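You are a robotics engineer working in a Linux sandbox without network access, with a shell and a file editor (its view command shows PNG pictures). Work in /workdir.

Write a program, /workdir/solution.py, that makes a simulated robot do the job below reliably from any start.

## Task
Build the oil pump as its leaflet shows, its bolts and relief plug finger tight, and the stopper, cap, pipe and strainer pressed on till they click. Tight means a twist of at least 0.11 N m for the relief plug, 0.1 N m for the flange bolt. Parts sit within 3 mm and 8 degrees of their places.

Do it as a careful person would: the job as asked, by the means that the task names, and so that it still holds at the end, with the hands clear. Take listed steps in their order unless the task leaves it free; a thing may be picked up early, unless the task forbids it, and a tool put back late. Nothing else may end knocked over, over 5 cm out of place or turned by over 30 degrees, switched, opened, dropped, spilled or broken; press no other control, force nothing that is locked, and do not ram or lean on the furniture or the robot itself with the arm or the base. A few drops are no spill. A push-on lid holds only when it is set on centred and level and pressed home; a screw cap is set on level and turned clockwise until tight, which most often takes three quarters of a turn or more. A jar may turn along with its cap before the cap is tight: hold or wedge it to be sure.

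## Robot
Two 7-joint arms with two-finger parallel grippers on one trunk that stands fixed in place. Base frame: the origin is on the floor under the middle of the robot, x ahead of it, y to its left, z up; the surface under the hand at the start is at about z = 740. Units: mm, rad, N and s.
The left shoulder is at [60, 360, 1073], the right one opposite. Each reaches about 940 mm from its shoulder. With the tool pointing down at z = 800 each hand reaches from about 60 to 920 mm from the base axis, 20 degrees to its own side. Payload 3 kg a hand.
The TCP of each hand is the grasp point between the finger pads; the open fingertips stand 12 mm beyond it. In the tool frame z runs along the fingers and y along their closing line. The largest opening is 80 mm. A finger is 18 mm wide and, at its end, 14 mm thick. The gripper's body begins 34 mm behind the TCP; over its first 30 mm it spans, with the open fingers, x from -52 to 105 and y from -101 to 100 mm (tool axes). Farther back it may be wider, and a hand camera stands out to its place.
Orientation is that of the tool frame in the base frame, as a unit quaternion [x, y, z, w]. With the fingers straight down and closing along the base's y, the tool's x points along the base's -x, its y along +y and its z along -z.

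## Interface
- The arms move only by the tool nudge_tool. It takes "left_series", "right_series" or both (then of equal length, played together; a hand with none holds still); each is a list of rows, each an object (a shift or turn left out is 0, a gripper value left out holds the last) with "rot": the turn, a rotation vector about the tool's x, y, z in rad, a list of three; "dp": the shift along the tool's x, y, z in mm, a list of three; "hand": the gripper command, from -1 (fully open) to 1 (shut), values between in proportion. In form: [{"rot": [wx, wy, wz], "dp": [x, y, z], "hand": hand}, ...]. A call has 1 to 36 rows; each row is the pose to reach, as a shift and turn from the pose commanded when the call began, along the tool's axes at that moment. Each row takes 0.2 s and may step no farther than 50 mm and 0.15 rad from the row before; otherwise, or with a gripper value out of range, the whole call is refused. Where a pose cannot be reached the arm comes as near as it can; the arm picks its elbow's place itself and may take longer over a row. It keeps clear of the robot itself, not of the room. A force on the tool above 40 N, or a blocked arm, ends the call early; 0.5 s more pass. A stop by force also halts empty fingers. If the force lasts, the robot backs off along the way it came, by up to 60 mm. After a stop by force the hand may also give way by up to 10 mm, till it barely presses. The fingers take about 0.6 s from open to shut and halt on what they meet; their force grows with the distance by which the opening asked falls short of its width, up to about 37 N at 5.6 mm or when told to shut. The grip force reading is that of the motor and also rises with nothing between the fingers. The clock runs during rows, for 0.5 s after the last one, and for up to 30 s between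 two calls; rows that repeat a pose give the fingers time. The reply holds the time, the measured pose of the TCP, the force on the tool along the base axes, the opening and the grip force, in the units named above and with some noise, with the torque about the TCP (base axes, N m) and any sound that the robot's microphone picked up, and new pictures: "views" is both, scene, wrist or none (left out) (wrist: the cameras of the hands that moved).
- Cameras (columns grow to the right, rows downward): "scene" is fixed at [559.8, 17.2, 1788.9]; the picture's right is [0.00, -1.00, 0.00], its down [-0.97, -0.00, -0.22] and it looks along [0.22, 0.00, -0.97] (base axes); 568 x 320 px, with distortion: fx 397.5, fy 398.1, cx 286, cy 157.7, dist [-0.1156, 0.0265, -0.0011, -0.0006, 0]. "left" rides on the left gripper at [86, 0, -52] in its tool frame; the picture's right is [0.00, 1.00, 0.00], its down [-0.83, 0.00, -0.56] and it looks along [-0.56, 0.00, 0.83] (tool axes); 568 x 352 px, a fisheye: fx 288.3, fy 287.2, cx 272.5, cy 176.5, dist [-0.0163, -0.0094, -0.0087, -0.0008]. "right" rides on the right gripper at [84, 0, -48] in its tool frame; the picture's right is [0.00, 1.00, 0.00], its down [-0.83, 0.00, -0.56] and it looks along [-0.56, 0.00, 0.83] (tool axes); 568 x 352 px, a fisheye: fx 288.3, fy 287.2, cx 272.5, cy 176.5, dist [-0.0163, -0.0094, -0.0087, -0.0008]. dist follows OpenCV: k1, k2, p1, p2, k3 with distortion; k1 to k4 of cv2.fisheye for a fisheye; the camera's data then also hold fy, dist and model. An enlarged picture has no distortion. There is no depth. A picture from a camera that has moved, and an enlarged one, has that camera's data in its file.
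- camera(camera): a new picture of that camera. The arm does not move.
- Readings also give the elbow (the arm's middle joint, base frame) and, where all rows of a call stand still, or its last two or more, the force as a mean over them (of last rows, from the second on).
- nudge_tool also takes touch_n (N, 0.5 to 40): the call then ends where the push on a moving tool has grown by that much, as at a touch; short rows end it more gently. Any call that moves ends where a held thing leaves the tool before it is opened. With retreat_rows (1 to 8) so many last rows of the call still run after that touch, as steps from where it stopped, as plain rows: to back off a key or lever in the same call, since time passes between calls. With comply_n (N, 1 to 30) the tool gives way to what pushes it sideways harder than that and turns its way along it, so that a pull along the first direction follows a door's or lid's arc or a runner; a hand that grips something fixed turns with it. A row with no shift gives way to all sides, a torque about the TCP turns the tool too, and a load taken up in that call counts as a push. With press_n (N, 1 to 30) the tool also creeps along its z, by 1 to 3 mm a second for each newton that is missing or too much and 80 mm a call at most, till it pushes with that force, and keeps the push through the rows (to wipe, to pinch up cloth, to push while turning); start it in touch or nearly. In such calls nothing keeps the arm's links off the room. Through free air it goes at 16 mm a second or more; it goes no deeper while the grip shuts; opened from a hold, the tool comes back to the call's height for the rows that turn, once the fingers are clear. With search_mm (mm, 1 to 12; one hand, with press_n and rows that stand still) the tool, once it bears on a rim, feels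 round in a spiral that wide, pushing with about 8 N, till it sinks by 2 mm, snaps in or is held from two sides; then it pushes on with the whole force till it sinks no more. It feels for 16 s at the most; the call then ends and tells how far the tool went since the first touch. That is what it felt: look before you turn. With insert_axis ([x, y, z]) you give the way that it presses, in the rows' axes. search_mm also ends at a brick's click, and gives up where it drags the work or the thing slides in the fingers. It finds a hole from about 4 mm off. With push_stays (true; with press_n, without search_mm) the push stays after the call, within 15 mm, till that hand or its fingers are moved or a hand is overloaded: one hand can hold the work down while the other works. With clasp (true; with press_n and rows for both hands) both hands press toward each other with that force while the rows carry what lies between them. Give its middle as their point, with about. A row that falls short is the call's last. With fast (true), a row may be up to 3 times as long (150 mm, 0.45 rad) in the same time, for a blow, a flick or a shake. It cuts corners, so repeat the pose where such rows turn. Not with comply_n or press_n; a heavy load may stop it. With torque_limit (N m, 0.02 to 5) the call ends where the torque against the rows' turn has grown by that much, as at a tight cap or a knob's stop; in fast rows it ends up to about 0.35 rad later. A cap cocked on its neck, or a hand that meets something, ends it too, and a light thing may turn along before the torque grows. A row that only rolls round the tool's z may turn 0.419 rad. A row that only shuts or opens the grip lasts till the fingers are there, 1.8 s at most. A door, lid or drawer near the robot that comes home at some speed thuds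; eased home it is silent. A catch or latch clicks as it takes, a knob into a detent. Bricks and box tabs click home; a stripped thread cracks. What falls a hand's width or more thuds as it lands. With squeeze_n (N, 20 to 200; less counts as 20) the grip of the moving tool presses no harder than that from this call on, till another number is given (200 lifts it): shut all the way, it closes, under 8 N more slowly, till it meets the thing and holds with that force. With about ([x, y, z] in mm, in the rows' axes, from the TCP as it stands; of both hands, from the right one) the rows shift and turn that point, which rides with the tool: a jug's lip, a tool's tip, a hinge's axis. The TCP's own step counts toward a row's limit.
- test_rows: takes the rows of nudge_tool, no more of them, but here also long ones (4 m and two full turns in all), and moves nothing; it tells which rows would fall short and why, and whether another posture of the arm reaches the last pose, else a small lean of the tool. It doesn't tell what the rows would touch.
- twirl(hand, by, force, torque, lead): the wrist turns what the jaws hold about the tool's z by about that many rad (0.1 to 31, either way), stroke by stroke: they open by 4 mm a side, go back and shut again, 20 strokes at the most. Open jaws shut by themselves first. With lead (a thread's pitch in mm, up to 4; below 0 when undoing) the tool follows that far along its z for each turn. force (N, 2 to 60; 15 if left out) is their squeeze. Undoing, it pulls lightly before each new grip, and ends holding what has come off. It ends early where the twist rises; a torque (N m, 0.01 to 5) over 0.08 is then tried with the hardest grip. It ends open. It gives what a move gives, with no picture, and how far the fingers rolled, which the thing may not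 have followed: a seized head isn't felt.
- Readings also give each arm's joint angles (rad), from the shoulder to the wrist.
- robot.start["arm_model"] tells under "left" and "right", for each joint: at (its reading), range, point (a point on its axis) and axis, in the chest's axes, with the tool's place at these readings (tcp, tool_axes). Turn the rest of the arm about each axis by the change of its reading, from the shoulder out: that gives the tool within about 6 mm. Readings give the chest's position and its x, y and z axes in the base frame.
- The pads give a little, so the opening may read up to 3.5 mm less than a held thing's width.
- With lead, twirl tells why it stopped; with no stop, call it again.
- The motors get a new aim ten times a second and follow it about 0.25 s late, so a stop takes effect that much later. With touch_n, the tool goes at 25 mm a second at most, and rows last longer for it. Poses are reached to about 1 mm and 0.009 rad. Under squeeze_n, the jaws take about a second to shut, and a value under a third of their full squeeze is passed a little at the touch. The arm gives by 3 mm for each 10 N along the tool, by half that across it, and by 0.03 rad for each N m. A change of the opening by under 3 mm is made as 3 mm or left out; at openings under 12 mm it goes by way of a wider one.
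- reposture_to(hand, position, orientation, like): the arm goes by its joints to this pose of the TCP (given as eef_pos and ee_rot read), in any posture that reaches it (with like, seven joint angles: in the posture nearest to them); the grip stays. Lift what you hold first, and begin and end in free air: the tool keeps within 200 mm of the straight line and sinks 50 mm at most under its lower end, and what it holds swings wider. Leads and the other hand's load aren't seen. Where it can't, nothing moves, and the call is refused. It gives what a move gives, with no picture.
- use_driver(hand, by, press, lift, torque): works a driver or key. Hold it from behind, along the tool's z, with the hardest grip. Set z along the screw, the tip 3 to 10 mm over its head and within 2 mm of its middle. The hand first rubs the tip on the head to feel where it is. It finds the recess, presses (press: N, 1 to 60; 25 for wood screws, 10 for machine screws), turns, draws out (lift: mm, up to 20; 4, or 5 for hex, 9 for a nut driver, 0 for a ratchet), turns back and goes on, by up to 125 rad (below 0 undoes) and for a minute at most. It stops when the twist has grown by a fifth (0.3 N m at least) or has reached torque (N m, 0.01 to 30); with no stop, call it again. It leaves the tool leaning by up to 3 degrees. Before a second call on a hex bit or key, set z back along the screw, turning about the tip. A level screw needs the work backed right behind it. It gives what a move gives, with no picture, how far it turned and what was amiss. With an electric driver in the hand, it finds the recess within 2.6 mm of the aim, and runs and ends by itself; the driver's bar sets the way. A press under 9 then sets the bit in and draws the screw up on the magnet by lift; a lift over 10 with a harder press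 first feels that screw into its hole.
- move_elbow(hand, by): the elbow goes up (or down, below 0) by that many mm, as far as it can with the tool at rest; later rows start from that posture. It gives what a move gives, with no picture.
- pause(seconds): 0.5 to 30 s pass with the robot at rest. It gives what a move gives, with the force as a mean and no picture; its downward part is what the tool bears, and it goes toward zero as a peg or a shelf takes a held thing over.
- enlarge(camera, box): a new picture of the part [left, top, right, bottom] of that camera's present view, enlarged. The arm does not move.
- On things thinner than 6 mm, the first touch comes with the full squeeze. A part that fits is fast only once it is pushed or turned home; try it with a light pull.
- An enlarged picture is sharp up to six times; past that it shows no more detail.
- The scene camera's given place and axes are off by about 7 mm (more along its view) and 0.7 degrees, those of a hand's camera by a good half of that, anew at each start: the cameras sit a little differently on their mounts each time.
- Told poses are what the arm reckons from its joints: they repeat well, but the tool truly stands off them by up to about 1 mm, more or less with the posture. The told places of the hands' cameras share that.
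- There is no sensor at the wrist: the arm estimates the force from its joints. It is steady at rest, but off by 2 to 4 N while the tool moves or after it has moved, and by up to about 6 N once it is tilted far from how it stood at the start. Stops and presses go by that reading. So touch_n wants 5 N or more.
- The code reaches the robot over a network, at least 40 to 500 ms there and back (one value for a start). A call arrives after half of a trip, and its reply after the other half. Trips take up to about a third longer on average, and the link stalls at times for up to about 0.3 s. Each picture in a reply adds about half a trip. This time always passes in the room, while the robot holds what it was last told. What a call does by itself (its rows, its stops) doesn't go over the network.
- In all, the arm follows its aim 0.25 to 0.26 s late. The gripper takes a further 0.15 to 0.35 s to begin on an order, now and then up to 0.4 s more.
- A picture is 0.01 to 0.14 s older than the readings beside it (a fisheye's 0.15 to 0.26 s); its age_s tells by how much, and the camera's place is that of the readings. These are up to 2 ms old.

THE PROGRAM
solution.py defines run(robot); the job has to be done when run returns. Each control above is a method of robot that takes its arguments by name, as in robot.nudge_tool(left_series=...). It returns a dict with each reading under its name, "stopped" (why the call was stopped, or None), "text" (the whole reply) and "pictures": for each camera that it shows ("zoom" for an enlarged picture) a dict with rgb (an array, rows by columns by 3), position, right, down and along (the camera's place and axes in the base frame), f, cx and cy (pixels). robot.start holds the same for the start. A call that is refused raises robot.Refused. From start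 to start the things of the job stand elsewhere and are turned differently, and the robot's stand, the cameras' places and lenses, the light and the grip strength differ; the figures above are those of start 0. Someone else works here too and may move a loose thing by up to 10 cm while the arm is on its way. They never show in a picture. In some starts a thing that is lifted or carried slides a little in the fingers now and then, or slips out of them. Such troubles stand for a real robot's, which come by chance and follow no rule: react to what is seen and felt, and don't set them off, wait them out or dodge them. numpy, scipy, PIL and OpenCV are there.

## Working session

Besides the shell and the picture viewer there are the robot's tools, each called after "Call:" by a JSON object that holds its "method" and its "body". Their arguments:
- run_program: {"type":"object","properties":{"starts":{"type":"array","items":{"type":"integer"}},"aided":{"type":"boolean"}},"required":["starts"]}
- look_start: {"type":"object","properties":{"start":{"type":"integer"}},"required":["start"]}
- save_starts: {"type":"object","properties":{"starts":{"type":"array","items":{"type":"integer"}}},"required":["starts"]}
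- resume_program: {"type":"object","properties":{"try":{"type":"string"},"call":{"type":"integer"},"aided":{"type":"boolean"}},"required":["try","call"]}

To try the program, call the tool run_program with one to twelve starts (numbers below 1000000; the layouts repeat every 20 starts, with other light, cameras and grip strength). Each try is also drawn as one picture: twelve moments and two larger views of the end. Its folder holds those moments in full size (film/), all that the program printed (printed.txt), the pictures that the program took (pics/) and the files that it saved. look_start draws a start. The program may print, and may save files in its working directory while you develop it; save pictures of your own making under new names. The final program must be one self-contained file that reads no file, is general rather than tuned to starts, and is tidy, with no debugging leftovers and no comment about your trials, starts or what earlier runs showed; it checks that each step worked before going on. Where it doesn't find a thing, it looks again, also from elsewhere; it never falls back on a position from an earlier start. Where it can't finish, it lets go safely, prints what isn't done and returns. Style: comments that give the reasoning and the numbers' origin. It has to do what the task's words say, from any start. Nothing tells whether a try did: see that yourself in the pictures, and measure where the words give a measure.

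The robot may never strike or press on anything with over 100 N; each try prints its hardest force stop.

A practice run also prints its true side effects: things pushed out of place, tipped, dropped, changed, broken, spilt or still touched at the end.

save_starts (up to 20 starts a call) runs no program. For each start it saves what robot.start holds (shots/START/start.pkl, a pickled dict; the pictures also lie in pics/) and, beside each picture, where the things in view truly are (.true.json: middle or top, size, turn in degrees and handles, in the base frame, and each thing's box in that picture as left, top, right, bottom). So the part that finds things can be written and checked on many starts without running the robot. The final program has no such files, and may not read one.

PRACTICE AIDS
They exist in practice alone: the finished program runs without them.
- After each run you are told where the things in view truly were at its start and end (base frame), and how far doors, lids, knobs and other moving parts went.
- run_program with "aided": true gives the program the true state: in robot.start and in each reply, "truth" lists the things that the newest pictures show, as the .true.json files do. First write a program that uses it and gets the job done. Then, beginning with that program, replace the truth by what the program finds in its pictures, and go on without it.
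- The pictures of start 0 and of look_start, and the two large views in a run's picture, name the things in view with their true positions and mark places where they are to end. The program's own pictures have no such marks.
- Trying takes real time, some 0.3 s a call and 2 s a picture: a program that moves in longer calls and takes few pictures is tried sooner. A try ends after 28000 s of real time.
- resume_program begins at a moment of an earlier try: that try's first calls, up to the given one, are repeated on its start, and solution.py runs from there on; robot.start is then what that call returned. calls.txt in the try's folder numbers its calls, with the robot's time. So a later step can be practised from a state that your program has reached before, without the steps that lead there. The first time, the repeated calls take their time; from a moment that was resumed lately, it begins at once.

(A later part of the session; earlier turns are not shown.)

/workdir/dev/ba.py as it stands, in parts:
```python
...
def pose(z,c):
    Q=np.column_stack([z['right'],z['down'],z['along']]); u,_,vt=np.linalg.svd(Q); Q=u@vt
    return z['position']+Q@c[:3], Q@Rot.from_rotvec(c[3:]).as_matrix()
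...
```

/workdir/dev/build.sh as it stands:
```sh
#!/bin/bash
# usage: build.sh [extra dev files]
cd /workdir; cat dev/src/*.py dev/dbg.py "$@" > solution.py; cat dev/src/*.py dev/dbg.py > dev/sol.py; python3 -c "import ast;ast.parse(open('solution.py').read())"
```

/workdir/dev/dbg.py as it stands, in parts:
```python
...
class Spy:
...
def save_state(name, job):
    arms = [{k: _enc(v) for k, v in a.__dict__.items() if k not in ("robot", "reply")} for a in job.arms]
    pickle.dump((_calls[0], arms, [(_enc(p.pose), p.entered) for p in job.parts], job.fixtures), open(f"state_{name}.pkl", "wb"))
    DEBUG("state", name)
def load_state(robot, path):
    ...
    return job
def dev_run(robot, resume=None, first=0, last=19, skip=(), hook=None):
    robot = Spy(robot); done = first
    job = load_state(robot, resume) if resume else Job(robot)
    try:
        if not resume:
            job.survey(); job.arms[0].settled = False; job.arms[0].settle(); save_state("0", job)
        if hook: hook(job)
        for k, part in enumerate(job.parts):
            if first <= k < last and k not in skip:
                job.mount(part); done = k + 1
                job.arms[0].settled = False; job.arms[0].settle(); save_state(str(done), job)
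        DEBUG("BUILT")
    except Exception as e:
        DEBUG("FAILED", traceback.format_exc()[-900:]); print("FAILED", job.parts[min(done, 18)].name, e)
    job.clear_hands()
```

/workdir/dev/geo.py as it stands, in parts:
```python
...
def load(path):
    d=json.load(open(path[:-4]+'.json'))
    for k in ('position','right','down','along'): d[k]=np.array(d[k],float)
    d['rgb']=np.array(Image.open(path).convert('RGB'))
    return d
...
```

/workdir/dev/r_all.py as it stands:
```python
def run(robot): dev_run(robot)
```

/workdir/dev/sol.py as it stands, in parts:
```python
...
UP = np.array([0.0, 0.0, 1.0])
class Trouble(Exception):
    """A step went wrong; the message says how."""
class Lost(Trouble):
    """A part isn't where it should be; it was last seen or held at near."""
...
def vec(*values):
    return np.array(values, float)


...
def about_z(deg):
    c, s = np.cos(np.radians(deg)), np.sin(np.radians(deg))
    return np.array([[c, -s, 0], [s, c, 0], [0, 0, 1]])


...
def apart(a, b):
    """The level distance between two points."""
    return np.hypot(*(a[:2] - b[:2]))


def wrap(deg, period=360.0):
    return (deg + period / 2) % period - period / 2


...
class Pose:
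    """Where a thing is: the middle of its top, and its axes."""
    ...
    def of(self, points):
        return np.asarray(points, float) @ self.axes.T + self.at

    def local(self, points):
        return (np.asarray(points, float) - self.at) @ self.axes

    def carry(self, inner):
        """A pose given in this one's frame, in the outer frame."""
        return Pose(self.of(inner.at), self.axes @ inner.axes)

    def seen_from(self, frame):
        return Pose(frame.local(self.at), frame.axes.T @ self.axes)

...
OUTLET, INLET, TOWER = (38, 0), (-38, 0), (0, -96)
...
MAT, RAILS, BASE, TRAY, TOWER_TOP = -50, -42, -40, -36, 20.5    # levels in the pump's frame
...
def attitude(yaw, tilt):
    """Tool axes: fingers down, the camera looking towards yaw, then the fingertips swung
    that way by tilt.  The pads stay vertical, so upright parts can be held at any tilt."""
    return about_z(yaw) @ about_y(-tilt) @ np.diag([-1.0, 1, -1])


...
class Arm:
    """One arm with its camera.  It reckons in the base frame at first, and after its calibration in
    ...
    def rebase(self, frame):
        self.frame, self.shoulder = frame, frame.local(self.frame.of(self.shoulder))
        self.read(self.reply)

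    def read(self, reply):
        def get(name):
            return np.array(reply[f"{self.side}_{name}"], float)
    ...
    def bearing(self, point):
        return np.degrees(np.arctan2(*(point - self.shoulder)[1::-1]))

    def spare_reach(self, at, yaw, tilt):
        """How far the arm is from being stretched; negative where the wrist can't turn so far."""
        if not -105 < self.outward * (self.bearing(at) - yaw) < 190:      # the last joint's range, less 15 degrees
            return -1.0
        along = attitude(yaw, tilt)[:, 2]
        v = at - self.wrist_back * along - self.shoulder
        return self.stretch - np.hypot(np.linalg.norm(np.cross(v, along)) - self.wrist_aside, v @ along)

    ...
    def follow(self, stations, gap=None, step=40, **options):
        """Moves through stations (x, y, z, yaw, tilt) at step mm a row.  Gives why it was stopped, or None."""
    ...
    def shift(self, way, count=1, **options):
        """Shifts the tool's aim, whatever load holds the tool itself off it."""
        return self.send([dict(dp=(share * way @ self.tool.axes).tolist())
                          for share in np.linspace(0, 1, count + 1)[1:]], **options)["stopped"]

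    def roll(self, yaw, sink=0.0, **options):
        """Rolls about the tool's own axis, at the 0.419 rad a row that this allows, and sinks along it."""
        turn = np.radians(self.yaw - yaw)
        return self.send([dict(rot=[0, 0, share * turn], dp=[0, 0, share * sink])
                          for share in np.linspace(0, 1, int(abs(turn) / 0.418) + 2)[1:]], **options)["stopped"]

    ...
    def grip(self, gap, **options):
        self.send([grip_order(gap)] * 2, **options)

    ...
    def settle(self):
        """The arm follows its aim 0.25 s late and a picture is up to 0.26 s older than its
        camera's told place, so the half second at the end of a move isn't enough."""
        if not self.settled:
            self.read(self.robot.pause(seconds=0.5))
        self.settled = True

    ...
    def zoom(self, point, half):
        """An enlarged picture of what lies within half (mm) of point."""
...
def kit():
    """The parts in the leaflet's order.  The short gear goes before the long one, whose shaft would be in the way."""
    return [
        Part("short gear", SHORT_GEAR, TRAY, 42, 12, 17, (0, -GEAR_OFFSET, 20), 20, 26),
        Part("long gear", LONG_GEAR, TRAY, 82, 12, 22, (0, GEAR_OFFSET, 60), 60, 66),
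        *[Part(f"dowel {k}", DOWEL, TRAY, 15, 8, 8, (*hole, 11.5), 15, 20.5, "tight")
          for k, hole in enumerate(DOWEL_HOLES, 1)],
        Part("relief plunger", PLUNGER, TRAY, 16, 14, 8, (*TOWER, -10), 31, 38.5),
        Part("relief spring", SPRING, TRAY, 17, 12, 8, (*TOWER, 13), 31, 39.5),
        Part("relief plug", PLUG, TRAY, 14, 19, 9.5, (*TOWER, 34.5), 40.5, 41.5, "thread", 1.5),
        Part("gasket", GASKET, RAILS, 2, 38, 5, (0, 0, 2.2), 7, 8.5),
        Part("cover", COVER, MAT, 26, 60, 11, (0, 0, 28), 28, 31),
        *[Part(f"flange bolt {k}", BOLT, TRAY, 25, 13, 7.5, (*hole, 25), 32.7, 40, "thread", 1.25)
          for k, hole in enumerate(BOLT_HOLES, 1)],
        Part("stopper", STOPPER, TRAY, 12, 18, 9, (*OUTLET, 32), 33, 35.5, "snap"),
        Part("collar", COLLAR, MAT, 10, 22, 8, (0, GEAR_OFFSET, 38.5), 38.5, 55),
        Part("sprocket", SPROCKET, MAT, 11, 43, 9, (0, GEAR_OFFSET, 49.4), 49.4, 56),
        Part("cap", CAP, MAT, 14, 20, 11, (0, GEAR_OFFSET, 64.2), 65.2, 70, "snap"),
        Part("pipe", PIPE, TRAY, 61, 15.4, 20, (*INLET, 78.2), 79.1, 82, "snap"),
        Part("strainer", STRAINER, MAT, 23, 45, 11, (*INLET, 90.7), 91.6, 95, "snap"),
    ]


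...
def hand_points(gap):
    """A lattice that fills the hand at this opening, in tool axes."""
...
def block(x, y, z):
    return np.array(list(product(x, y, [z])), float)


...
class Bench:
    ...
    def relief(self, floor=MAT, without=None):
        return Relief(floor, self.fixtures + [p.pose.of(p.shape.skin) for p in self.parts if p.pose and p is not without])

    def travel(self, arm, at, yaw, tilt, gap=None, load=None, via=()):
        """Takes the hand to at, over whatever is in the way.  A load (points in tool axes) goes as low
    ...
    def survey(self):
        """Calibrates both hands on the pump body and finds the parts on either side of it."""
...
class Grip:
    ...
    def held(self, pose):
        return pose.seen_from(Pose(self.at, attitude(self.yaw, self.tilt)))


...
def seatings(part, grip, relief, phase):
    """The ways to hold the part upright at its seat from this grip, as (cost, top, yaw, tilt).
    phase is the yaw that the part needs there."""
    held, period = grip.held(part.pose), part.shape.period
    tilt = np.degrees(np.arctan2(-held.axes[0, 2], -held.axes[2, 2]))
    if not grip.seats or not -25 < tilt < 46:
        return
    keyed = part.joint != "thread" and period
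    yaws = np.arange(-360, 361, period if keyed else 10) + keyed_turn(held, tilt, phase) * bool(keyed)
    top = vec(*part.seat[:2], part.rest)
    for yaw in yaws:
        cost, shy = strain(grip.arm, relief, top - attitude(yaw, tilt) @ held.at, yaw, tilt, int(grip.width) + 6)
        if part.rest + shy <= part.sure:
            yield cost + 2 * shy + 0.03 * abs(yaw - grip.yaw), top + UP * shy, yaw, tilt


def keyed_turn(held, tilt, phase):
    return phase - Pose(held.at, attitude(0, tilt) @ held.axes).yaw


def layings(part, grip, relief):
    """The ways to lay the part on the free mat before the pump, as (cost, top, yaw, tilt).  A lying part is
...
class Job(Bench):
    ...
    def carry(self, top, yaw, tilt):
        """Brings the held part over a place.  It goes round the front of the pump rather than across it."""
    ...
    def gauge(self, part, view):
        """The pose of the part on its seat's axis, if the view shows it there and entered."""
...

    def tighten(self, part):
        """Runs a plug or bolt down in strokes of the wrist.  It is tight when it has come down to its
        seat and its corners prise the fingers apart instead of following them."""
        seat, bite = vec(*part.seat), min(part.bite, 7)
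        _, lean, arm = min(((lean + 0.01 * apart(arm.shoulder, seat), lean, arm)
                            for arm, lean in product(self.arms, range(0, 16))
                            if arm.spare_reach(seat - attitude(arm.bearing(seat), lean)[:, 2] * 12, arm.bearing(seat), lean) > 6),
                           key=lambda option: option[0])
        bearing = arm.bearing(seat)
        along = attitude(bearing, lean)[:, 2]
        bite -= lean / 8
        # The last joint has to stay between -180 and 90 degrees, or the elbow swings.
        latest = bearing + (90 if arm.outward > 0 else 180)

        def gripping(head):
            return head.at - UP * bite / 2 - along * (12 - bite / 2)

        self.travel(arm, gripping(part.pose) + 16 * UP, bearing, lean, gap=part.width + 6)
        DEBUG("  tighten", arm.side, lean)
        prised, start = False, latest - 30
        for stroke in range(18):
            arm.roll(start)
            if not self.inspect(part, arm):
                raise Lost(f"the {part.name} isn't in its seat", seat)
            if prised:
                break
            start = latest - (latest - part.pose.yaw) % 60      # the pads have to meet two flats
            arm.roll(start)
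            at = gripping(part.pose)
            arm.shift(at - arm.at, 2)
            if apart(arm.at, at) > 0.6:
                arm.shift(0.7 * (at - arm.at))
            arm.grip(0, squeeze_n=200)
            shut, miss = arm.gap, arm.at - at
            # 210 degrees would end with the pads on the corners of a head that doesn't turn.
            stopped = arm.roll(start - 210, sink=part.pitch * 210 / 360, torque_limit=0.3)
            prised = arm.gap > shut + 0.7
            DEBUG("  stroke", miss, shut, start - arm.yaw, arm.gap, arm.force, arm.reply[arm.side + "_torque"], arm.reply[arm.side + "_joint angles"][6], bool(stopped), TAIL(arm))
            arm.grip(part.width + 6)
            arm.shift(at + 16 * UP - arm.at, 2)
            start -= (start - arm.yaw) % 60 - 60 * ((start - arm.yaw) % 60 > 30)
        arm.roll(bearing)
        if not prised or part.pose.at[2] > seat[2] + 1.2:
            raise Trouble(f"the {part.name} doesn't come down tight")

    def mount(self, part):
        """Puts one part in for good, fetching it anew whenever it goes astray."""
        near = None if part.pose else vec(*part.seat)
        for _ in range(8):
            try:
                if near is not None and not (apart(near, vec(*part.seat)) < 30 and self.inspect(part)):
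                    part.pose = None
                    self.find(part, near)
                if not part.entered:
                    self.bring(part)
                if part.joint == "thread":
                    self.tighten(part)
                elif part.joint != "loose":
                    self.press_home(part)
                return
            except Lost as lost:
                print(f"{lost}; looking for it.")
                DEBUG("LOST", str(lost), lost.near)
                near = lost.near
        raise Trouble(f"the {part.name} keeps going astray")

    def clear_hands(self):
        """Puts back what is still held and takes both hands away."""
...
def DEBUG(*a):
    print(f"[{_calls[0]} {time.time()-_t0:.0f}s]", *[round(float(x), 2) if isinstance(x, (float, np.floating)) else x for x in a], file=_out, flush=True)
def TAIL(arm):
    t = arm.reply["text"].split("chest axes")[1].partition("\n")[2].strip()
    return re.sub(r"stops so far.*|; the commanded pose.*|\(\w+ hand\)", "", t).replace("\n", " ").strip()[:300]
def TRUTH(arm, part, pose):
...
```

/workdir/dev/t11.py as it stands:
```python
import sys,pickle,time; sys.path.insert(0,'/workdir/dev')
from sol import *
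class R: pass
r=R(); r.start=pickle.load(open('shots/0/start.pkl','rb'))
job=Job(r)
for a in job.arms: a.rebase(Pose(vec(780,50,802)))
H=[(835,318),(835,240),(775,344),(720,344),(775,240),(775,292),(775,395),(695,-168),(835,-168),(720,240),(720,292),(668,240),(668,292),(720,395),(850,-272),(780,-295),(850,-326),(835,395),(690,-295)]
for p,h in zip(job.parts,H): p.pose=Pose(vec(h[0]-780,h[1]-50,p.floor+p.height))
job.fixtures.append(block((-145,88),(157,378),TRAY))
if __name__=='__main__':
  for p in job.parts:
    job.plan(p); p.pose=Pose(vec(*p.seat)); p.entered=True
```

```bash
cd /workdir && for s in 44 45; do echo == $s; grep -v "push \[" runs/020_start$s/out.txt | grep -v found | grep -v glance | cut -c1-200 | sed -n '1,400p' | awk '/state 6/,/state 7/' | tail -9;  grep -v "push \[" runs/020_start$s/out.txt | tail -32 | head -16| cut -c1-200; done; grep -n "LOST\|searched\|examined" runs/020_start4*/out.txt | cut -c1-220
```

```text
== 44
[326 1082s]   stroke [ 0.1 -0.   0.9] 18.2 209.83 17.8 [-0.8 -0.8  0.3] [0.0, -0.1, -0.15] 0.8 False 
[331 1093s]   gauge relief plug 0.82 0.92 37.1 -21.86 0.0 T[-0.   0.2 -1.2] 0 70.0
[335 1118s]   stroke [-0.2  0.2  0.1] 18.2 210.58 18.2 [ 1.3 -1.2  0.2] [-0.06, -0.14, -0.05] 1.3 False 
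[340 1128s]   gauge relief plug 0.86 0.94 36.38 7.11 0.0 T[-0.   0.2 -1.5] 0 -142.0
[344 1149s]   stroke [ 0.4 -0.1  0.4] 17.8 210.15 17.8 [-1.5  0.   1.1] [-0.06, -0.1, -0.09] 0.81 False 
[349 1159s]   gauge relief plug 0.83 0.92 35.48 -23.7 0.0 T[-0.   0.2 -1.6] 0 7.0
[353 1179s]   stroke [ 0.3 -0.3  1.2] 17.8 135.88 18.8 [-0.6  1.6  0.8] [-0.21, -0.18, 0.13] 0.1 True stopped in row 8 : the torque grew by the amount asked
[358 1189s]   gauge relief plug 0.7 0.89 35.21 26.91 0.0 T[-0.   0.2 -1.3] 0 -120.0
[360 1192s] state 7
[495 2402s]   stroke [-0.1 -0.1 -0.3] 12.2 210.18 12.2 [2.7 0.8 0.6] [-0.27, 0.2, 0.2] -2.76 False 
[500 2426s]   gauge flange bolt 1 0.92 0.92 26.97 -15.78 0.0 T[ 0.2  0.3 -1.1] 0 14.0
[504 2511s]   stroke [0.2 0.2 0.2] 11.9 210.29 11.9 [0.8 0.2 0.8] [-0.24, 0.17, 0.33] -2.27 False 
[509 2536s]   gauge flange bolt 1 0.88 0.87 26.0 14.53 0.0 T[ 0.2  0.3 -1.1] 0 164.0
[514 2618s]   stroke [ 0.2 -0.1  0.1] 11.9 209.78 11.9 [ 0.8 -0.9  0. ] [-0.16, 0.06, 0.3] -2.74 False 
[519 2638s]   gauge flange bolt 1 0.89 0.85 25.36 -15.79 0.0 T[ 0.2  0.3 -0.5] 0 -45.0
[524 2716s]   stroke [ 0.4 -0.   0.2] 11.9 209.92 12.2 [0.7 1.2 1.9] [-0.08, 0.19, 0.42] -2.25 False 
[529 2737s]   gauge flange bolt 1 0.85 0.82 24.89 24.15 0.0 T[0.2 0.3 0. ] 0 -126.0
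[533 2810s]   stroke [-0.   0.1 -0.1] 11.9 184.42 11.9 [ 1.6 -1.6  1.5] [-0.02, 0.21, 0.43] -2.16 True stopped in row 9 : the torque grew by the amount asked
[538 2829s]   gauge flange bolt 1 0.86 0.86 24.98 23.03 0.0 T[ 0.2  0.3 -0.1] 0 -127.0
[542 2864s]   stroke [-0.2 -0.2 -0.6] 12.2 4.58 12.2 [1.8 0.6 0.1] [-0.32, 0.27, 0.55] 0.7 True stopped in row 2 : the torque grew by the amount asked
[547 2882s]   gauge flange bolt 1 0.87 0.86 25.22 22.68 0.0 T[ 0.2  0.3 -0.3] 0 -127.0
[551 2917s]   stroke [-0.1  0.1 -0. ] 11.9 5.85 11.9 [-0.3 -2.3 -0.2] [-0.19, 0.06, 0.36] 0.68 True stopped in row 2 : the torque grew by the amount asked
[556 2933s]   gauge flange bolt 1 0.85 0.86 25.01 22.42 0.0 T[ 0.2  0.3 -0.1] 0 -128.0
[561 2965s]   stroke [ 0.3  0.2 -0.3] 12.2 6.75 12.2 [0.2 1.9 0.4] [-0.24, 0.09, 0.51] 0.65 True stopped in row 2 : the torque grew by the amount asked
[566 2981s]   gauge flange bolt 1 0.86 0.86 25.26 21.95 0.0 T[ 0.2  0.3 -0.4] 0 -128.0
== 45
[368 1284s]   stroke [ 0.2 -0.6  0.2] 17.8 48.49 18.5 [-0.   0.9  1.2] [-0.13, 0.37, 0.08] -1.89 True stopped in row 4 : the torque grew by the amount asked
[373 1296s]   gauge relief plug 0.88 0.93 34.92 28.71 0.0 T[ 0.   0.2 -1.2] 0 -120.0
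[377 1312s]   stroke [-0.3 -0.1  0.3] 17.8 0.87 17.8 [-0.8  1.6  0.3] [-0.07, -0.03, 0.18] -2.0 True stopped in row 2 : the torque grew by the amount asked
[382 1328s]   gauge relief plug 0.8 0.89 35.16 27.13 0.0 T[ 0.   0.2 -1.5] 0 -120.0
[386 1346s]   stroke [-0.4 -0.2  0.1] 17.8 0.71 18.2 [-0.8 -0.9  0.6] [0.17, 0.06, 0.11] -1.98 True stopped in row 2 : the torque grew by the amount asked
[391 1360s]   gauge relief plug 0.76 0.87 34.71 27.12 0.0 T[ 0.   0.2 -1. ] 0 -120.0
[395 1376s]   stroke [-0.1 -0.2 -0. ] 18.2 11.4 19.9 [-1.5  0.8  0.9] [-0.19, -0.03, -0.1] -1.8 True stopped in row 2 : the torque grew by the amount asked
[400 1387s]   gauge relief plug 0.69 0.91 35.34 -26.47 0.0 T[ 0.   0.2 -1.7] 0 -115.0
[402 1391s] state 7
[544 2683s]   stroke [ 0.3 -0.2  0.1] 11.9 210.07 11.5 [0.2 0.1 0.6] [-0.04, 0.11, 0.04] -2.81 False 
[549 2708s]   gauge flange bolt 1 0.86 0.85 26.52 -19.84 0.0 T[ 0.3  0.2 -0.8] 0 11.0
[554 2780s]   stroke [ 0.2 -0.1  0.7] 11.5 210.06 11.5 [0.8 0.4 1. ] [-0.21, 0.02, 0.01] -2.33 False 
[559 2802s]   gauge flange bolt 1 0.84 0.83 25.91 9.96 0.0 T[ 0.3  0.2 -1.2] 0 160.0
[563 2889s]   stroke [0.3 0.  0.1] 11.9 209.99 11.9 [ 1.1 -0.1  1. ] [-0.02, 0.11, 0.14] -2.81 False 
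[568 2915s]   gauge flange bolt 1 0.87 0.85 25.1 -20.29 0.0 T[ 0.3  0.2 -0.4] 0 -50.0
[573 2973s]   stroke [-0.4 -0.3 -0.8] 11.9 85.36 12.2 [ 2.2 -1.9 -0.4] [0.16, 0.17, 0.11] -0.3 True stopped in row 6 : the torque grew by the amount asked
[578 2996s]   gauge flange bolt 1 0.83 0.84 24.72 17.91 0.0 T[ 0.3  0.2 -0. ] 0 -130.0
[583 3035s]   stroke [ 0.1 -0.2  0.3] 11.9 6.31 12.2 [ 0.2 -1.1  0.7] [-0.14, 0.22, 0.25] 0.61 True stopped in row 2 : the torque grew by the amount asked
[588 3058s]   gauge flange bolt 1 0.84 0.85 24.68 18.51 0.0 T[0.3 0.2 0. ] 0 -130.0
[592 3099s]   stroke [-0.1 -0.2  0.3] 11.9 5.06 11.9 [ 0.6 -3.9  0.7] [0.09, 0.03, 0.13] 0.63 True stopped in row 2 : the torque grew by the amount asked
[597 3120s]   gauge flange bolt 1 0.86 0.86 24.75 19.22 0.0 T[ 0.3  0.2 -0.1] 0 -131.0
[602 3156s]   stroke [-0.2  0.   0.1] 11.9 4.85 11.9 [ 1.6 -0.1  0.5] [-0.09, 0.13, 0.23] 0.64 True stopped in row 2 : the torque grew by the amount asked
[607 3177s]   gauge flange bolt 1 0.84 0.86 24.83 18.43 0.0 T[ 0.3  0.2 -0.1] 0 -131.0
[611 3213s]   stroke [-0.1  0.   0.3] 11.5 3.71 11.9 [1.8 0.1 0.4] [-0.07, 0.22, 0.18] 0.65 True stopped in row 2 : the torque grew by the amount asked
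[616 3239s]   gauge flange bolt 1 0.84 0.85 24.87 17.95 0.0 T[ 0.3  0.2 -0.2] 0 -132.0
runs/020_start43/out.txt:33:[91 258s]   searched 20.09 [0.2 0.6] [-0.1 -2.1  0.8] stopped in row 4 : it sank and bears again, or is held from two sides
runs/020_start44/out.txt:33:[91 256s]   searched 20.25 [-0.7  0.3] [-0.6  0.4  0.7] stopped in row 4 : it sank and bears again, or is held from two sides
```

```bash
cd /workdir && awk '/^=== 354 /,/^=== 356 /' runs/020_start43/texts.txt | cut -c1-400 | grep -v "^left\|chest"; awk '/^=== 362 /,/^=== 365 /' runs/020_start43/texts.txt | cut -c1-400| grep -v "^left\|chest"; sed -n 355,368p runs/020_start43/calls.txt | cut -c1-250
```

```text
=== 354 nudge_tool {'right_series': 9, 'torque_limit': 0.3}
clock: 519.0
right_eef_pos: [780.3, -45.9, 841.5]
right_ee_rot: [-0.275, 0.961, -0.001, 0.001]
right_wrist_force: [-0.6, -1.9, -0.1]
right_torque: [0.1, 0.22, -0.1]
right_finger_gap: 18.0
right_grip_force: 42.8
right_joint angles: [0.33, 1.086, 0.148, 0.96, -0.15, 1.101, -0.089]
right_elbow: [356.1, -244.8, 1147.8]
right joints allow a turn about the tool's z of: [2.269, -3.665]
stopped in row 6 (right hand): the torque grew by the amount asked; the commanded pose is now the measured one
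=== 355 nudge_tool {'right_series': 2}
clock: 520.3
right_eef_pos: [780.3, -45.9, 841.5]
right_ee_rot: [-0.275, 0.961, -0.001, 0.001]
right_wrist_force: [0.6, -0.8, -0.5]
right_mean force: [0.33, -1.04, -0.41]
right_torque: [0.06, 0.21, -0.07]
right_finger_gap: 25.2
right_grip_force: 0.1
right_joint angles: [0.33, 1.086, 0.148, 0.96, -0.15, 1.101, -0.089]
right_elbow: [356.1, -244.8, 1147.8]
right joints allow a turn about the tool's z of: [2.269, -3.665]
=== 356 nudge_tool {'right_series': 2}
=== 362 nudge_tool {'right_series': 2, 'squeeze_n': 200}
clock: 528.6
right_eef_pos: [779.3, -46.0, 841.3]
right_ee_rot: [0.967, -0.256, 0.001, 0.001]
right_wrist_force: [-0.8, -1.7, -1.1]
right_mean force: [-0.33, -1.22, -0.76]
right_torque: [0.05, 0.13, 0.06]
right_finger_gap: 18.4
right_grip_force: 42.6
right_joint angles: [0.182, 1.127, 0.435, 0.953, -0.438, 1.138, -2.053]
right_elbow: [366.1, -269.1, 1140.9]
right joints allow a turn about the tool's z of: [4.363, -1.745]
=== 363 nudge_tool {'right_series': 9, 'torque_limit': 0.3}
clock: 529.6
right_eef_pos: [779.2, -45.9, 841.4]
right_ee_rot: [0.95, -0.311, 0.001, 0.0]
right_wrist_force: [-0.3, -0.2, 1.0]
right_torque: [-0.09, -0.02, 0.06]
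right_finger_gap: 20.5
right_grip_force: 42.8
right_joint angles: [0.19, 1.122, 0.415, 0.955, -0.415, 1.134, -1.944]
right_elbow: [365.0, -267.2, 1142.1]
right joints allow a turn about the tool's z of: [4.363, -1.745]
stopped in row 2 (right hand): the torque grew by the amount asked; the commanded pose is now the measured one
=== 364 nudge_tool {'right_series': 2}
clock: 531.1
right_eef_pos: [779.2, -45.9, 841.4]
right_ee_rot: [0.949, -0.317, 0.001, 0.0]
right_wrist_force: [-0.9, 0.5, 0.4]
right_mean force: [-0.78, 0.49, 0.43]
right_torque: [-0.09, -0.05, 0.01]
right_finger_gap: 24.5
right_grip_force: 0.2
right_joint angles: [0.19, 1.122, 0.415, 0.955, -0.415, 1.134, -1.936]
right_elbow: [365.0, -267.2, 1142.1]
right joints allow a turn about the tool's z of: [4.363, -1.745]
=== 365 nudge_tool {'right_series': 2}
355 520.3 s nudge_tool
356 521.4 s nudge_tool
357 523.2 s nudge_tool
358 524.4 s pause
359 524.5 s enlarge
360 526.1 s nudge_tool
361 527.2 s nudge_tool
362 528.6 s nudge_tool
363 529.6 s nudge_tool
364 531.1 s nudge_tool
365 532.1 s nudge_tool
366 533.0 s nudge_tool
367 534.2 s pause
368 534.3 s enlarge
```

```bash
cd /workdir && grep -h "heard" runs/020_start4*/texts.txt | sort | uniq -c; grep -h -i "twirl\|twist" runs/017_start22/out.txt runs/017_start22/texts.txt runs/017_start24/out.txt | cut -c1-260 | head -30; cat > dev/t13.py <<'EOF'
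import sys; sys.path.insert(0,'/workdir/dev')
from t11 import *
for p in job.parts:
    if p.joint=='thread':
        seat=vec(*p.seat)
        for arm in job.arms:
            b=arm.bearing(seat)
            print(p.name,arm.side,[round(float(arm.spare_reach(seat-attitude(b,l)[:,2]*dz+UP*up,b,l)),1) for l in range(0,16,2) for dz,up in [(6,0)]], round(float(arm.spare_reach(seat+UP*30,b,0)),1))
EOF
python3 dev/t13.py
```

```text
[215 686s]   twirl {'by': 31, 'force': 15, 'torque': 0.2, 'lead': 1.5} [780.  -46.1 840.4] -87.25 -0.31 32.6 [-1.8  2.4  1.4] [-0.17 -0.11  0.17] 355.2 fingers rolled: 17.628
[222 826s]   twirl {'by': 31, 'force': 15, 'torque': 0.2, 'lead': 1.5} [780.4 -45.8 839.2] 29.66 -0.3 33.6 [-1.4  1.3  0.5] [-0.05 -0.14  0.1 ] 401.8 fingers rolled: 6.458
stopped: the twist at the wrist rose to the torque asked for
[300 1926s]   twirl {'by': 31, 'force': 15, 'torque': 0.2, 'lead': 1.25} [750.8  97.4 835. ] 129.18 0.09 22.4 [-0.1 -1.4  0.7] [ 0.16 -0.03  0.16] 566.5 fingers rolled: 19.373
=== 215 twirl {'hand': 'right', 'by': 31, 'force': 15, 'torque': 0.2, 'lead': 1.5}
=== 222 twirl {'hand': 'right', 'by': 31, 'force': 15, 'torque': 0.2, 'lead': 1.5}
stopped: the twist at the wrist rose to the torque asked for
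=== 300 twirl {'hand': 'left', 'by': 31, 'force': 15, 'torque': 0.2, 'lead': 1.25}
[208 772s]   twirl {'by': 31, 'force': 15, 'torque': 0.2, 'lead': 1.5} [780.1 -45.8 840.7] -87.08 0.32 32.5 [-1.5  1.   1.4] [-0.43 -0.29  0.2 ] 398.4 fingers rolled: 17.628
[215 907s]   twirl {'by': 31, 'force': 15, 'torque': 0.2, 'lead': 1.5} [780.3 -45.8 839.2] 29.43 -0.19 33.6 [1.  1.6 2.7] [-0.46  0.09 -0.09] 446.4 fingers rolled: 6.458
stopped: the twist at the wrist rose to the torque asked for
[294 1991s]   twirl {'by': 31, 'force': 15, 'torque': 0.2, 'lead': 1.25} [749.7  98.6 834.1] 129.18 0.31 22.4 [-0.3  0.6  0.2] [-0.04 -0.19  0.02] 631.1 fingers rolled: 19.373
relief plug left [-19.8, -12.5, -5.4, 1.5, 8.3, 15.0, 21.4, 27.6] -19.4
relief plug right [21.4, 28.6, 35.7, 42.7, 49.5, 56.1, 62.5, 68.6] 21.8
flange bolt 1 left [68.2, 75.4, 82.5, 89.3, 96.0, 102.6, 108.8, 114.9] 69.0
flange bolt 1 right [-21.6, -14.4, -7.3, -0.4, 6.3, 12.9, 19.2, 25.3] -20.9
flange bolt 2 left [-24.7, -17.4, -10.4, -3.4, 3.3, 9.8, 16.2, 22.3] -24.0
flange bolt 2 right [-26.3, -19.0, -12.0, -5.1, 1.7, 8.2, 14.6, 20.7] -25.6
flange bolt 3 left [11.9, 19.1, 26.2, 33.1, 39.8, 46.4, 52.7, 58.8] 12.6
flange bolt 3 right [-72.2, -65.0, -57.9, -51.0, -44.2, -37.6, -31.3, -25.1] -71.6
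flange bolt 4 left [29.0, 36.2, 43.3, 50.2, 56.9, 63.4, 69.7, 75.8] 29.7
flange bolt 4 right [27.3, 34.5, 41.5, 48.4, 55.2, 61.7, 68.0, 74.1] 28.0
```

```bash
cd /workdir && python3 - <<'EOF'
p='dev/src/h_job.py'; s=open(p).read()
old=s[s.index("    def tighten(self, part):"):s.index("    def mount(self, part):")]
new='''    def tighten(self, part):
        """Runs a plug or bolt down in strokes of the wrist, with a look at its head before each.  It is tight
        when it is down on its seat and its corners prise the fingers apart instead of following them:
        that takes the grip (27 N or more) times the length of a flat (7.5 mm or more), so 0.2 N m."""
        seat = vec(*part.seat)
        # One bolt is out of reach for an upright tool, so the wrist leans as little as it must.
        lean, arm = min(((lean, arm) for lean, arm in product(range(16), self.arms) for b in [arm.bearing(seat)]
                         if arm.spare_reach(seat - 6 * attitude(b, lean)[:, 2], b, lean) > 6),
                        key=lambda option: option[0] + 0.01 * apart(option[1].shoulder, seat))
        bearing, bite = arm.bearing(seat), 7 - lean / 8
        to_grip = -UP * bite / 2 - attitude(bearing, lean)[:, 2] * (12 - bite / 2)
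        latest = bearing + (90 if arm.outward > 0 else 180)     # any farther back, the elbow would swing
        self.travel(arm, part.pose.at + to_grip + 16 * UP, bearing, lean, gap=part.width + 6)
        DEBUG("  tighten", arm.side, lean)
        left_at, stopped, prised = part.pose.yaw, None, False
        for _ in range(22):
            head = self.read_head(arm, part, latest)
            lagged = abs(wrap(head.yaw - left_at, 60)) > 7
            final = (stopped or lagged) and head.at[2] < seat[2] + part.pitch
            first = bearing + 45 if final else latest
            arm.roll(first - (first - head.yaw) % 60)           # the pads have to meet two flats
            at = head.at + to_grip
            arm.shift(at - arm.at, 2)
            if apart(arm.at, at) > 0.6:
                arm.shift(0.7 * (at - arm.at))
            arm.grip(0, squeeze_n=200)
            DEBUG("  shut", final, arm.at - at, arm.gap, arm.yaw, arm.force)
            if final:
                stopped, prised = None, self.snug(arm)
            else:       # 210 degrees is no multiple of 60, so a head that stays behind shows it
                stopped = arm.roll(arm.yaw - 210, sink=part.pitch * 210 / 360, torque_limit=0.3)
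            left_at = arm.yaw
            DEBUG("  stroke", arm.yaw, arm.gap, arm.force, arm.reply[arm.side + "_torque"], arm.reply[arm.side + "_joint angles"][6], bool(stopped), TAIL(arm))
            arm.grip(part.width + 6)
            arm.shift(at + 16 * UP - arm.at, 2)
            if prised:
                break
        arm.roll(bearing)
        DEBUG("  end", self.read_head(arm, part, bearing + 30).yaw)
        if not prised:
            raise Trouble(f"the {part.name} doesn't come down tight")

    def read_head(self, arm, part, latest):
        """Measures a head from just above it; a shaft may hide it from one side."""
        for back in (30, 90, 150):
            arm.roll(latest - back)
            head = self.gauge(part, arm.zoom(vec(*part.seat), 30))
            if head:
                part.pose = head
                return head
        raise Lost(f"the {part.name} isn't in its seat", vec(*part.seat))

    def snug(self, arm):
        """Turns on in steps so small that the pads never slip over the corners, which could drag the head back.
        Gives whether the fingers were prised apart: on a bolt 0.9 mm mean a lag of 13 degrees."""
        shut = arm.gap
        for _ in range(6):
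            arm.roll(arm.yaw - 12)
            DEBUG("    snug", arm.yaw, arm.gap, arm.reply[arm.side + "_torque"], TAIL(arm))
            if arm.gap > shut + 0.9:
                return True
        return False

'''
s=s.replace(old,new)
s=s.replace('''    yaws = np.arange(-360, 361, period if keyed else 10) + keyed_turn(held, tilt, phase) * bool(keyed)
''','''    yaws = np.arange(-360, 361, period if keyed else 10)
    if keyed:
        yaws = yaws + phase - Pose(held.at, attitude(0, tilt) @ held.axes).yaw
''')
s=s.replace('''def keyed_turn(held, tilt, phase):
    return phase - Pose(held.at, attitude(0, tilt) @ held.axes).yaw


''','')
open(p,'w').write(s)
p='dev/src/f_kit.py'; s=open(p).read()
s=s.replace("(*TOWER, 34.5), 40.5","(*TOWER, 34.8), 40.5")
open(p,'w').write(s)
EOF
cat > dev/mock.py <<'EOF'
"""kinematic mock: catches python errors and hand/relief collisions"""
import sys; sys.path.insert(0,'/workdir/dev')
import sol
from sol import *
import pickle
START=pickle.load(open('/workdir/shots/0/start.pkl','rb'))
PUMP=Pose(vec(780,50,802))
class Mock:
    class Refused(Exception): pass
    def __init__(s):
        s.start=START; s.st={}; s.job=None; s.n=0; s.t=0; s.hits=[]; s.active=None; s.minspare=1e9
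        for side in('left','right'):
            s.st[side]=dict(p=np.array(START[side+'_eef_pos'],float),R=Rotation.from_quat(START[side+'_ee_rot']).as_matrix(),gap=80.,yaw=0.)
    def reply(s,stopped=None):
        r=dict(stopped=stopped,text='chest axes\n',pictures={})
        for a in s.job.arms:
            d=s.st[a.side]; b=a.bearing(PUMP.local(d['p']))
            r.update({a.side+'_eef_pos':d['p'],a.side+'_ee_rot':Rotation.from_matrix(d['R']).as_quat(),a.side+'_finger_gap':d['gap'],a.side+'_wrist_force':[0,0,0],a.side+'_torque':[0,0,0],
              a.side+'_joint angles':[0]*6+[np.radians(a.outward*(d['yaw']-b))]})
        return r
    def pause(s,seconds): s.t+=seconds; return s.reply()
    def nudge_tool(s,**k):
        side='left' if 'left_series' in k else 'right'; rows=k[side+'_series']; d=s.st[side]; s.n+=1; s.t+=0.2*len(rows)+0.6
        assert 1<=len(rows)<=36,len(rows)
        p0,R0=d['p'].copy(),d['R'].copy(); arm=s.job.arms[side=='right']
        rel=s.job.relief(without=s.active)
        for row in rows:
            p=p0+R0@row.get('dp',[0,0,0]); R=R0@Rotation.from_rotvec(row.get('rot',[0,0,0])).as_matrix()
            rv=Rotation.from_matrix(d['R'].T@R).as_rotvec()
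            assert np.linalg.norm(p-d['p'])<=50,(np.linalg.norm(p-d['p']))
            assert np.linalg.norm(rv)<=(0.419 if np.hypot(*rv[:2])<1e-6 else 0.15),rv
            d['yaw']+=wrap(np.degrees(np.arctan2(-R[0,1],R[1,1]))-d['yaw']); d['p'],d['R']=p,R
            if 'hand' in row:
                d['gap']=max((1-row['hand'])*40, s.width() )
            tool=Pose(p,R).seen_from(PUMP)
            rise=rel.rise(tool.of(hand_points(int(round(d['gap'])))),0)
            if rise>0.3: s.hits.append((s.n,'hand',round(float(rise),1),tool.at.round(),round(d['yaw'])))
            q7=arm.outward*(d['yaw']-arm.bearing(tool.at))
            if not -209<q7<119: s.hits.append((s.n,'q7',q7))
            v=tool.at-arm.wrist_back*tool.axes[:,2]-arm.shoulder; al=tool.axes[:,2]
            sp=arm.stretch-np.hypot(np.linalg.norm(np.cross(v,al))-arm.wrist_aside,v@al)
            if sp<3: s.hits.append((s.n,'reach',round(sp,1),tool.at.round(),round(d['yaw'])))
        return s.reply('torque' if 'torque_limit' in k else None)
    def width(s): return s.w
def make():
    r=Mock(); r.w=0; job=Job(r); r.job=job
    for a in job.arms: a.rebase(PUMP)
    H=[(835,318),(835,240),(775,344),(720,344),(775,240),(775,292),(775,395),(695,-168),(835,-168),(720,240),(720,292),(668,240),(668,292),(720,395),(850,-272),(780,-295),(850,-326),(835,395),(690,-295)]
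    for p,h in zip(job.parts,H): p.pose=Pose(vec(h[0]-780,h[1]-50,p.floor+p.height))
    job.fixtures.append(block((-145,88),(157,378),TRAY))
    return r,job
sol.fit=lambda views,shape,pose,*a,**k:(0.9,pose)
sol.best=lambda g:(lambda l:l[len(l)//2] if len(l)==3 else l[0])(list(g))
sol.Arm.zoom=lambda self,*a:None
sol.Job.gauge=lambda self,part,view:Pose(vec(*part.seat))
_take=sol.Job.take
def take(self,part,grip): grip.arm.robot.w=grip.width; grip.arm.robot.active=part; _take(self,part,grip)
sol.Job.take=take
_press=sol.Job.press_home
def press(self,part): self.arms[0].robot.w=0; _press(self,part)
sol.Job.press_home=press
def push(self,force,down_to): self.clicked=True
sol.Arm.push=push
def snug(self,arm): arm.roll(arm.yaw-12); return True
sol.Job.snug=snug
class V:
    def pixels(s,p): return p
    def sample(s,p): return np.zeros(p.shape)
sol.Arm.zoom=lambda self,*a:V()
sol.colour_share=lambda *a:np.ones(1)
if __name__=='__main__':
    keep=('plan','press','tighten')
    sol.DEBUG=lambda *a:print(*[round(float(x),1) if isinstance(x,float) else x for x in a]) if any(isinstance(x,str) and x.strip() in keep for x in a[:2]) else None
    r,job=make()
    for p in job.parts:
        job.mount(p); print('   ->',r.n,round(r.t),r.hits); r.hits=[]
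    job.clear_hands(); print(r.hits)
EOF
dev/build.sh dev/r_all.py && time python3 dev/mock.py 2>&1 | cut -c1-400
```

```text
short gear plan -19.9 left -30.0 4 [ 0.   0.  -4.4] 17.0 12 True [  0. -18.  20.] -30.0 4.0
   -> 11 21 []
long gear plan -23.5 left -10.0 4 [ 0.   0.  -9.4] 22.0 12 True [ 0. 18. 60.] -10.0 4.0
   -> 20 38 []
dowel 1 plan -12.1 left -10.0 12 [0.  0.  5.6] 8.0 8 True [  0. -51.  15.] -60 12.0
  press left -30 6 11.5
   -> 37 64 []
dowel 2 plan -18.4 left -10.0 4 [0.  0.  4.6] 8.0 8 True [ 0. 51. 15.] -90 4.0
  press left -80 0 11.5
   -> 53 88 []
relief plunger plan -9.9 left -10.0 15 [0.  0.  5.9] 8.0 14 True [  0. -96.  31.] -30 15.0
   -> 65 111 []
relief spring plan -9.7 left -10.0 15 [0.  0.  5.9] 8.0 12 True [  0. -96.  31.] -30 15.0
   -> 78 137 []
relief plug plan -9.7 left 0.0 15 [0.  0.  4.4] 9.5 19 True [  0.  -96.   40.5] -30 15.0
  tighten right 0
   -> 109 187 []
gasket plan 33.3 right 90.0 12 [0.  0.  8.6] 5.0 38 True [0. 0. 7.] 90.0 12.0
   -> 118 205 []
cover plan 4.7 right 0.0 15 [0.  0.  2.9] 11.0 60 True [ 0.  0. 28.] 0.0 15.0
   -> 127 224 []
flange bolt 1 plan -27.0 left 0.0 0 [0.  0.  4.5] 7.5 13 True [-30.   48.   32.7] -20 -0.0
  tighten left 0
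   -> 155 262 [(142, 'hand', 1.5, array([-30.,  48.,  38.]), 60), (142, 'hand', 9.5, array([-30.,  48.,  30.]), 60), (145, 'hand', 10.2, array([-30.,  48.,  29.]), -150), (145, 'hand', 10.2, array([-30.,  48.,  29.]), -150), (146, 'hand', 1.9, array([-30.,  48.,  38.]), -150)]
flange bolt 2 plan -8.0 left 0.0 18 [0.  0.  6.7] 7.5 13 True [ 30.  -48.   32.7] -20 18.0
  tighten left 9
   -> 182 299 [(171, 'hand', 3.5, array([ 29., -47.,  31.]), 37), (171, 'hand', 3.7, array([ 29., -47.,  31.]), 13), (171, 'hand', 4.1, array([ 29., -47.,  31.]), -56), (171, 'hand', 4.3, array([ 29., -47.,  31.]), -79), (171, 'hand', 4.3, array([ 29., -47.,  30.]), -150), (172, 'hand', 4.3, array([ 29., -47.,  30.]), -150), (172, 'hand', 4.3, array([ 29., -47.,  30.]), -150)]
flange bolt 3 plan -18.9 left 0.0 4 [0.  0.  5.1] 7.5 13 True [30.  48.  32.7] 0 4.0
  tighten left 0
   -> 208 335 []
flange bolt 4 plan -23.7 left 0.0 0 [0.  0.  4.5] 7.5 13 True [-30.  -48.   32.7] 10 -0.0
  tighten left 0
   -> 234 373 []
stopper plan -12.1 left 0.0 15 [0.  0.  4.9] 9.0 18 True [38.  0. 33.] -10 15.0
  press left -10 12 32.0
   -> 251 399 []
collar plan 4.0 right 10.0 18 [0.  0.  6.2] 8.0 22 True [ 0.  18.  38.5] 30 18.0
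   -> 263 421 []
sprocket plan -6.1 right 30.0 18 [0.  0.  5.2] 9.0 43 True [ 0.  18.  49.4] 30.0 18.0
   -> 273 440 []
cap plan 3.5 right 10.0 18 [0.  0.  3.2] 11.0 20 True [ 0.  18.  65.2] 30 18.0
  press left -20 0 64.2
   -> 292 472 []
pipe plan -25.0 left 0.0 0 [ 0.  0. -8.] 20.0 15.4 True [-38.    0.   79.1] -20 -0.0
  press left -20 0 78.2
   -> 308 499 []
strainer plan -19.3 right 10.0 4 [0.  0.  1.6] 11.0 45 True [-38.    0.   91.6] 30 4.0
  press left -20 0 90.7
   -> 328 530 []
[]
real	0m23.156s
user	0m22.986s
sys	0m0.352s
```

```bash
cd /workdir && python3 - <<'EOF'
p='dev/src/h_job.py'; s=open(p).read()
old=s[s.index("        # One bolt is out of reach for an upright tool"):s.index("        bearing, bite = arm.bearing(seat), 7 - lean / 8")]
s=s.replace(old,"        arm, lean = self.wrist_for(part)\n")
s=s.replace("bearing, lean, gap=part.width + 6)","bearing, lean, gap=part.width + 5)")
s=s.replace("            arm.grip(part.width + 6)\n","            arm.grip(part.width + 5)        # any wider, a finger's crank would graze the long shaft\n")
s=s.replace('''    def read_head(self''','''    def wrist_for(self, part):
        """The arm to turn a head with, and its lean: one bolt is out of reach for an upright tool,
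        and a hand that leans the wrong way would sweep into the long shaft."""
        relief, seat, options = self.relief(without=part), vec(*part.seat), []
        for arm, lean in product(self.arms, range(16)):
            bearing = arm.bearing(seat)
            axes = attitude(bearing, lean)
            if arm.spare_reach(seat - 6 * axes[:, 2], bearing, lean) > 6:
                rise = max(relief.rise(Pose(seat - 6 * axes[:, 2], axes @ about_z(roll)).of(hand_points(13)), 0)
                           for roll in range(0, 360, 15))
                options.append((lean + 3 * max(0, rise + 1) + 0.01 * apart(arm.shoulder, seat), arm, lean))
        if not options:
            raise Trouble(f"no hand reaches the {part.name}")
        return min(options, key=lambda option: option[0])[1:]

    def read_head(self''')
open(p,'w').write(s)
EOF
dev/build.sh dev/r_all.py && time python3 dev/mock.py 2>&1 | cut -c1-400 | grep -A2 "bolt\|plug"
```

```text
relief plug plan -9.7 left 0.0 15 [0.  0.  4.4] 9.5 19 True [  0.  -96.   40.5] -30 15.0
  tighten right 0
   -> 109 187 []
--
flange bolt 1 plan -27.0 left 0.0 0 [0.  0.  4.5] 7.5 13 True [-30.   48.   32.7] -20 -0.0
  tighten left 0
   -> 155 262 [(142, 'hand', 1.5, array([-30.,  48.,  38.]), 60), (142, 'hand', 9.5, array([-30.,  48.,  30.]), 60), (145, 'hand', 10.2, array([-30.,  48.,  29.]), -150), (145, 'hand', 10.2, array([-30.,  48.,  29.]), -150), (146, 'hand', 1.9, array([-30.,  48.,  38.]), -150)]
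flange bolt 2 plan -8.0 left 0.0 18 [0.  0.  6.7] 7.5 13 True [ 30.  -48.   32.7] -20 18.0
  tighten right 10
   -> 184 307 []
flange bolt 3 plan -18.9 left 0.0 4 [0.  0.  5.1] 7.5 13 True [30.  48.  32.7] 0 4.0
  tighten left 0
   -> 212 345 []
flange bolt 4 plan -23.7 left 0.0 0 [0.  0.  4.5] 7.5 13 True [-30.  -48.   32.7] 10 -0.0
  tighten left 0
   -> 238 383 []
real	0m26.595s
user	0m26.401s
sys	0m0.384s
```

```bash
cd /workdir && python3 - <<'EOF'
p='dev/dbg.py'; s=open(p).read()
s=s[:s.index("def dev_run(")]+'''def start_no():
    return int(re.search(r"start(\\d+)", os.getcwd()).group(1))
def inject(job, names, seed):
    """drops the named parts once, somewhere along their first carry"""
    rng = np.random.default_rng(seed); todo = set(names); follow = Arm.follow; carry = Job.carry; armed = [None]
    def my_carry(self, *a):
        n = self.holding[0].name
        if n in todo: todo.discard(n); armed[0] = n
        return carry(self, *a)
    def my_follow(self, stations, gap=None, step=40, **o):
        if armed[0] and job.holding and job.holding[1].arm is self:
            k = int(rng.integers(1, len(stations) + 1)); n = armed[0]; armed[0] = None
            follow(self, stations[:k], gap, step, **o)
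            DEBUG("INJECT", n, k, len(stations), self.at)
            self.grip(min(80, self.gap + 5)); self.grip(0)
            return "injected"
        return follow(self, stations, gap, step, **o)
    Arm.follow = my_follow; Job.carry = my_carry
def dev_run(robot, resume=None, first=0, last=19, skip=(), hook=None, go_on=False):
    robot = Spy(robot)
    job = load_state(robot, resume) if resume else Job(robot)
    try:
        if not resume:
            job.survey(); job.arms[0].settled = False; job.arms[0].settle(); save_state("0", job)
        if hook: hook(job)
        for k, part in enumerate(job.parts):
            if first <= k < last and k not in skip:
                try:
                    job.mount(part)
                except Exception as e:
                    DEBUG("FAILED", part.name, traceback.format_exc()[-700:]); print("FAILED", part.name, e)
                    if not go_on: break
                    job.clear_hands()
                job.arms[0].settled = False; job.arms[0].settle(); save_state(str(k + 1), job)
        DEBUG("END")
    except Exception as e:
        DEBUG("FAILED", traceback.format_exc()[-900:]); print("FAILED", e)
    job.clear_hands()
'''
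open(p,'w').write(s)
EOF
cat > dev/r_21.py <<'EOF'
def run(robot):
    n = start_no()
    bolt = {46: 10, 48: 10, 49: 10, 50: 11, 51: 12, 52: 9}.get(n)
    if bolt:
        return dev_run(robot, skip=[k for k in (9, 10, 11, 12) if k != bolt], go_on=True)
    def hook(job):
        Job.tighten = lambda self, part: None
        rng = np.random.default_rng(n)
        inject(job, [p.name for p in job.parts if rng.random() < 0.6], n)
    dev_run(robot, skip=[k for k in (9, 10, 11, 12) if k != 9 + n % 4], hook=hook, go_on=True)
EOF
dev/build.sh dev/r_21.py
```

```text
(no output)
```

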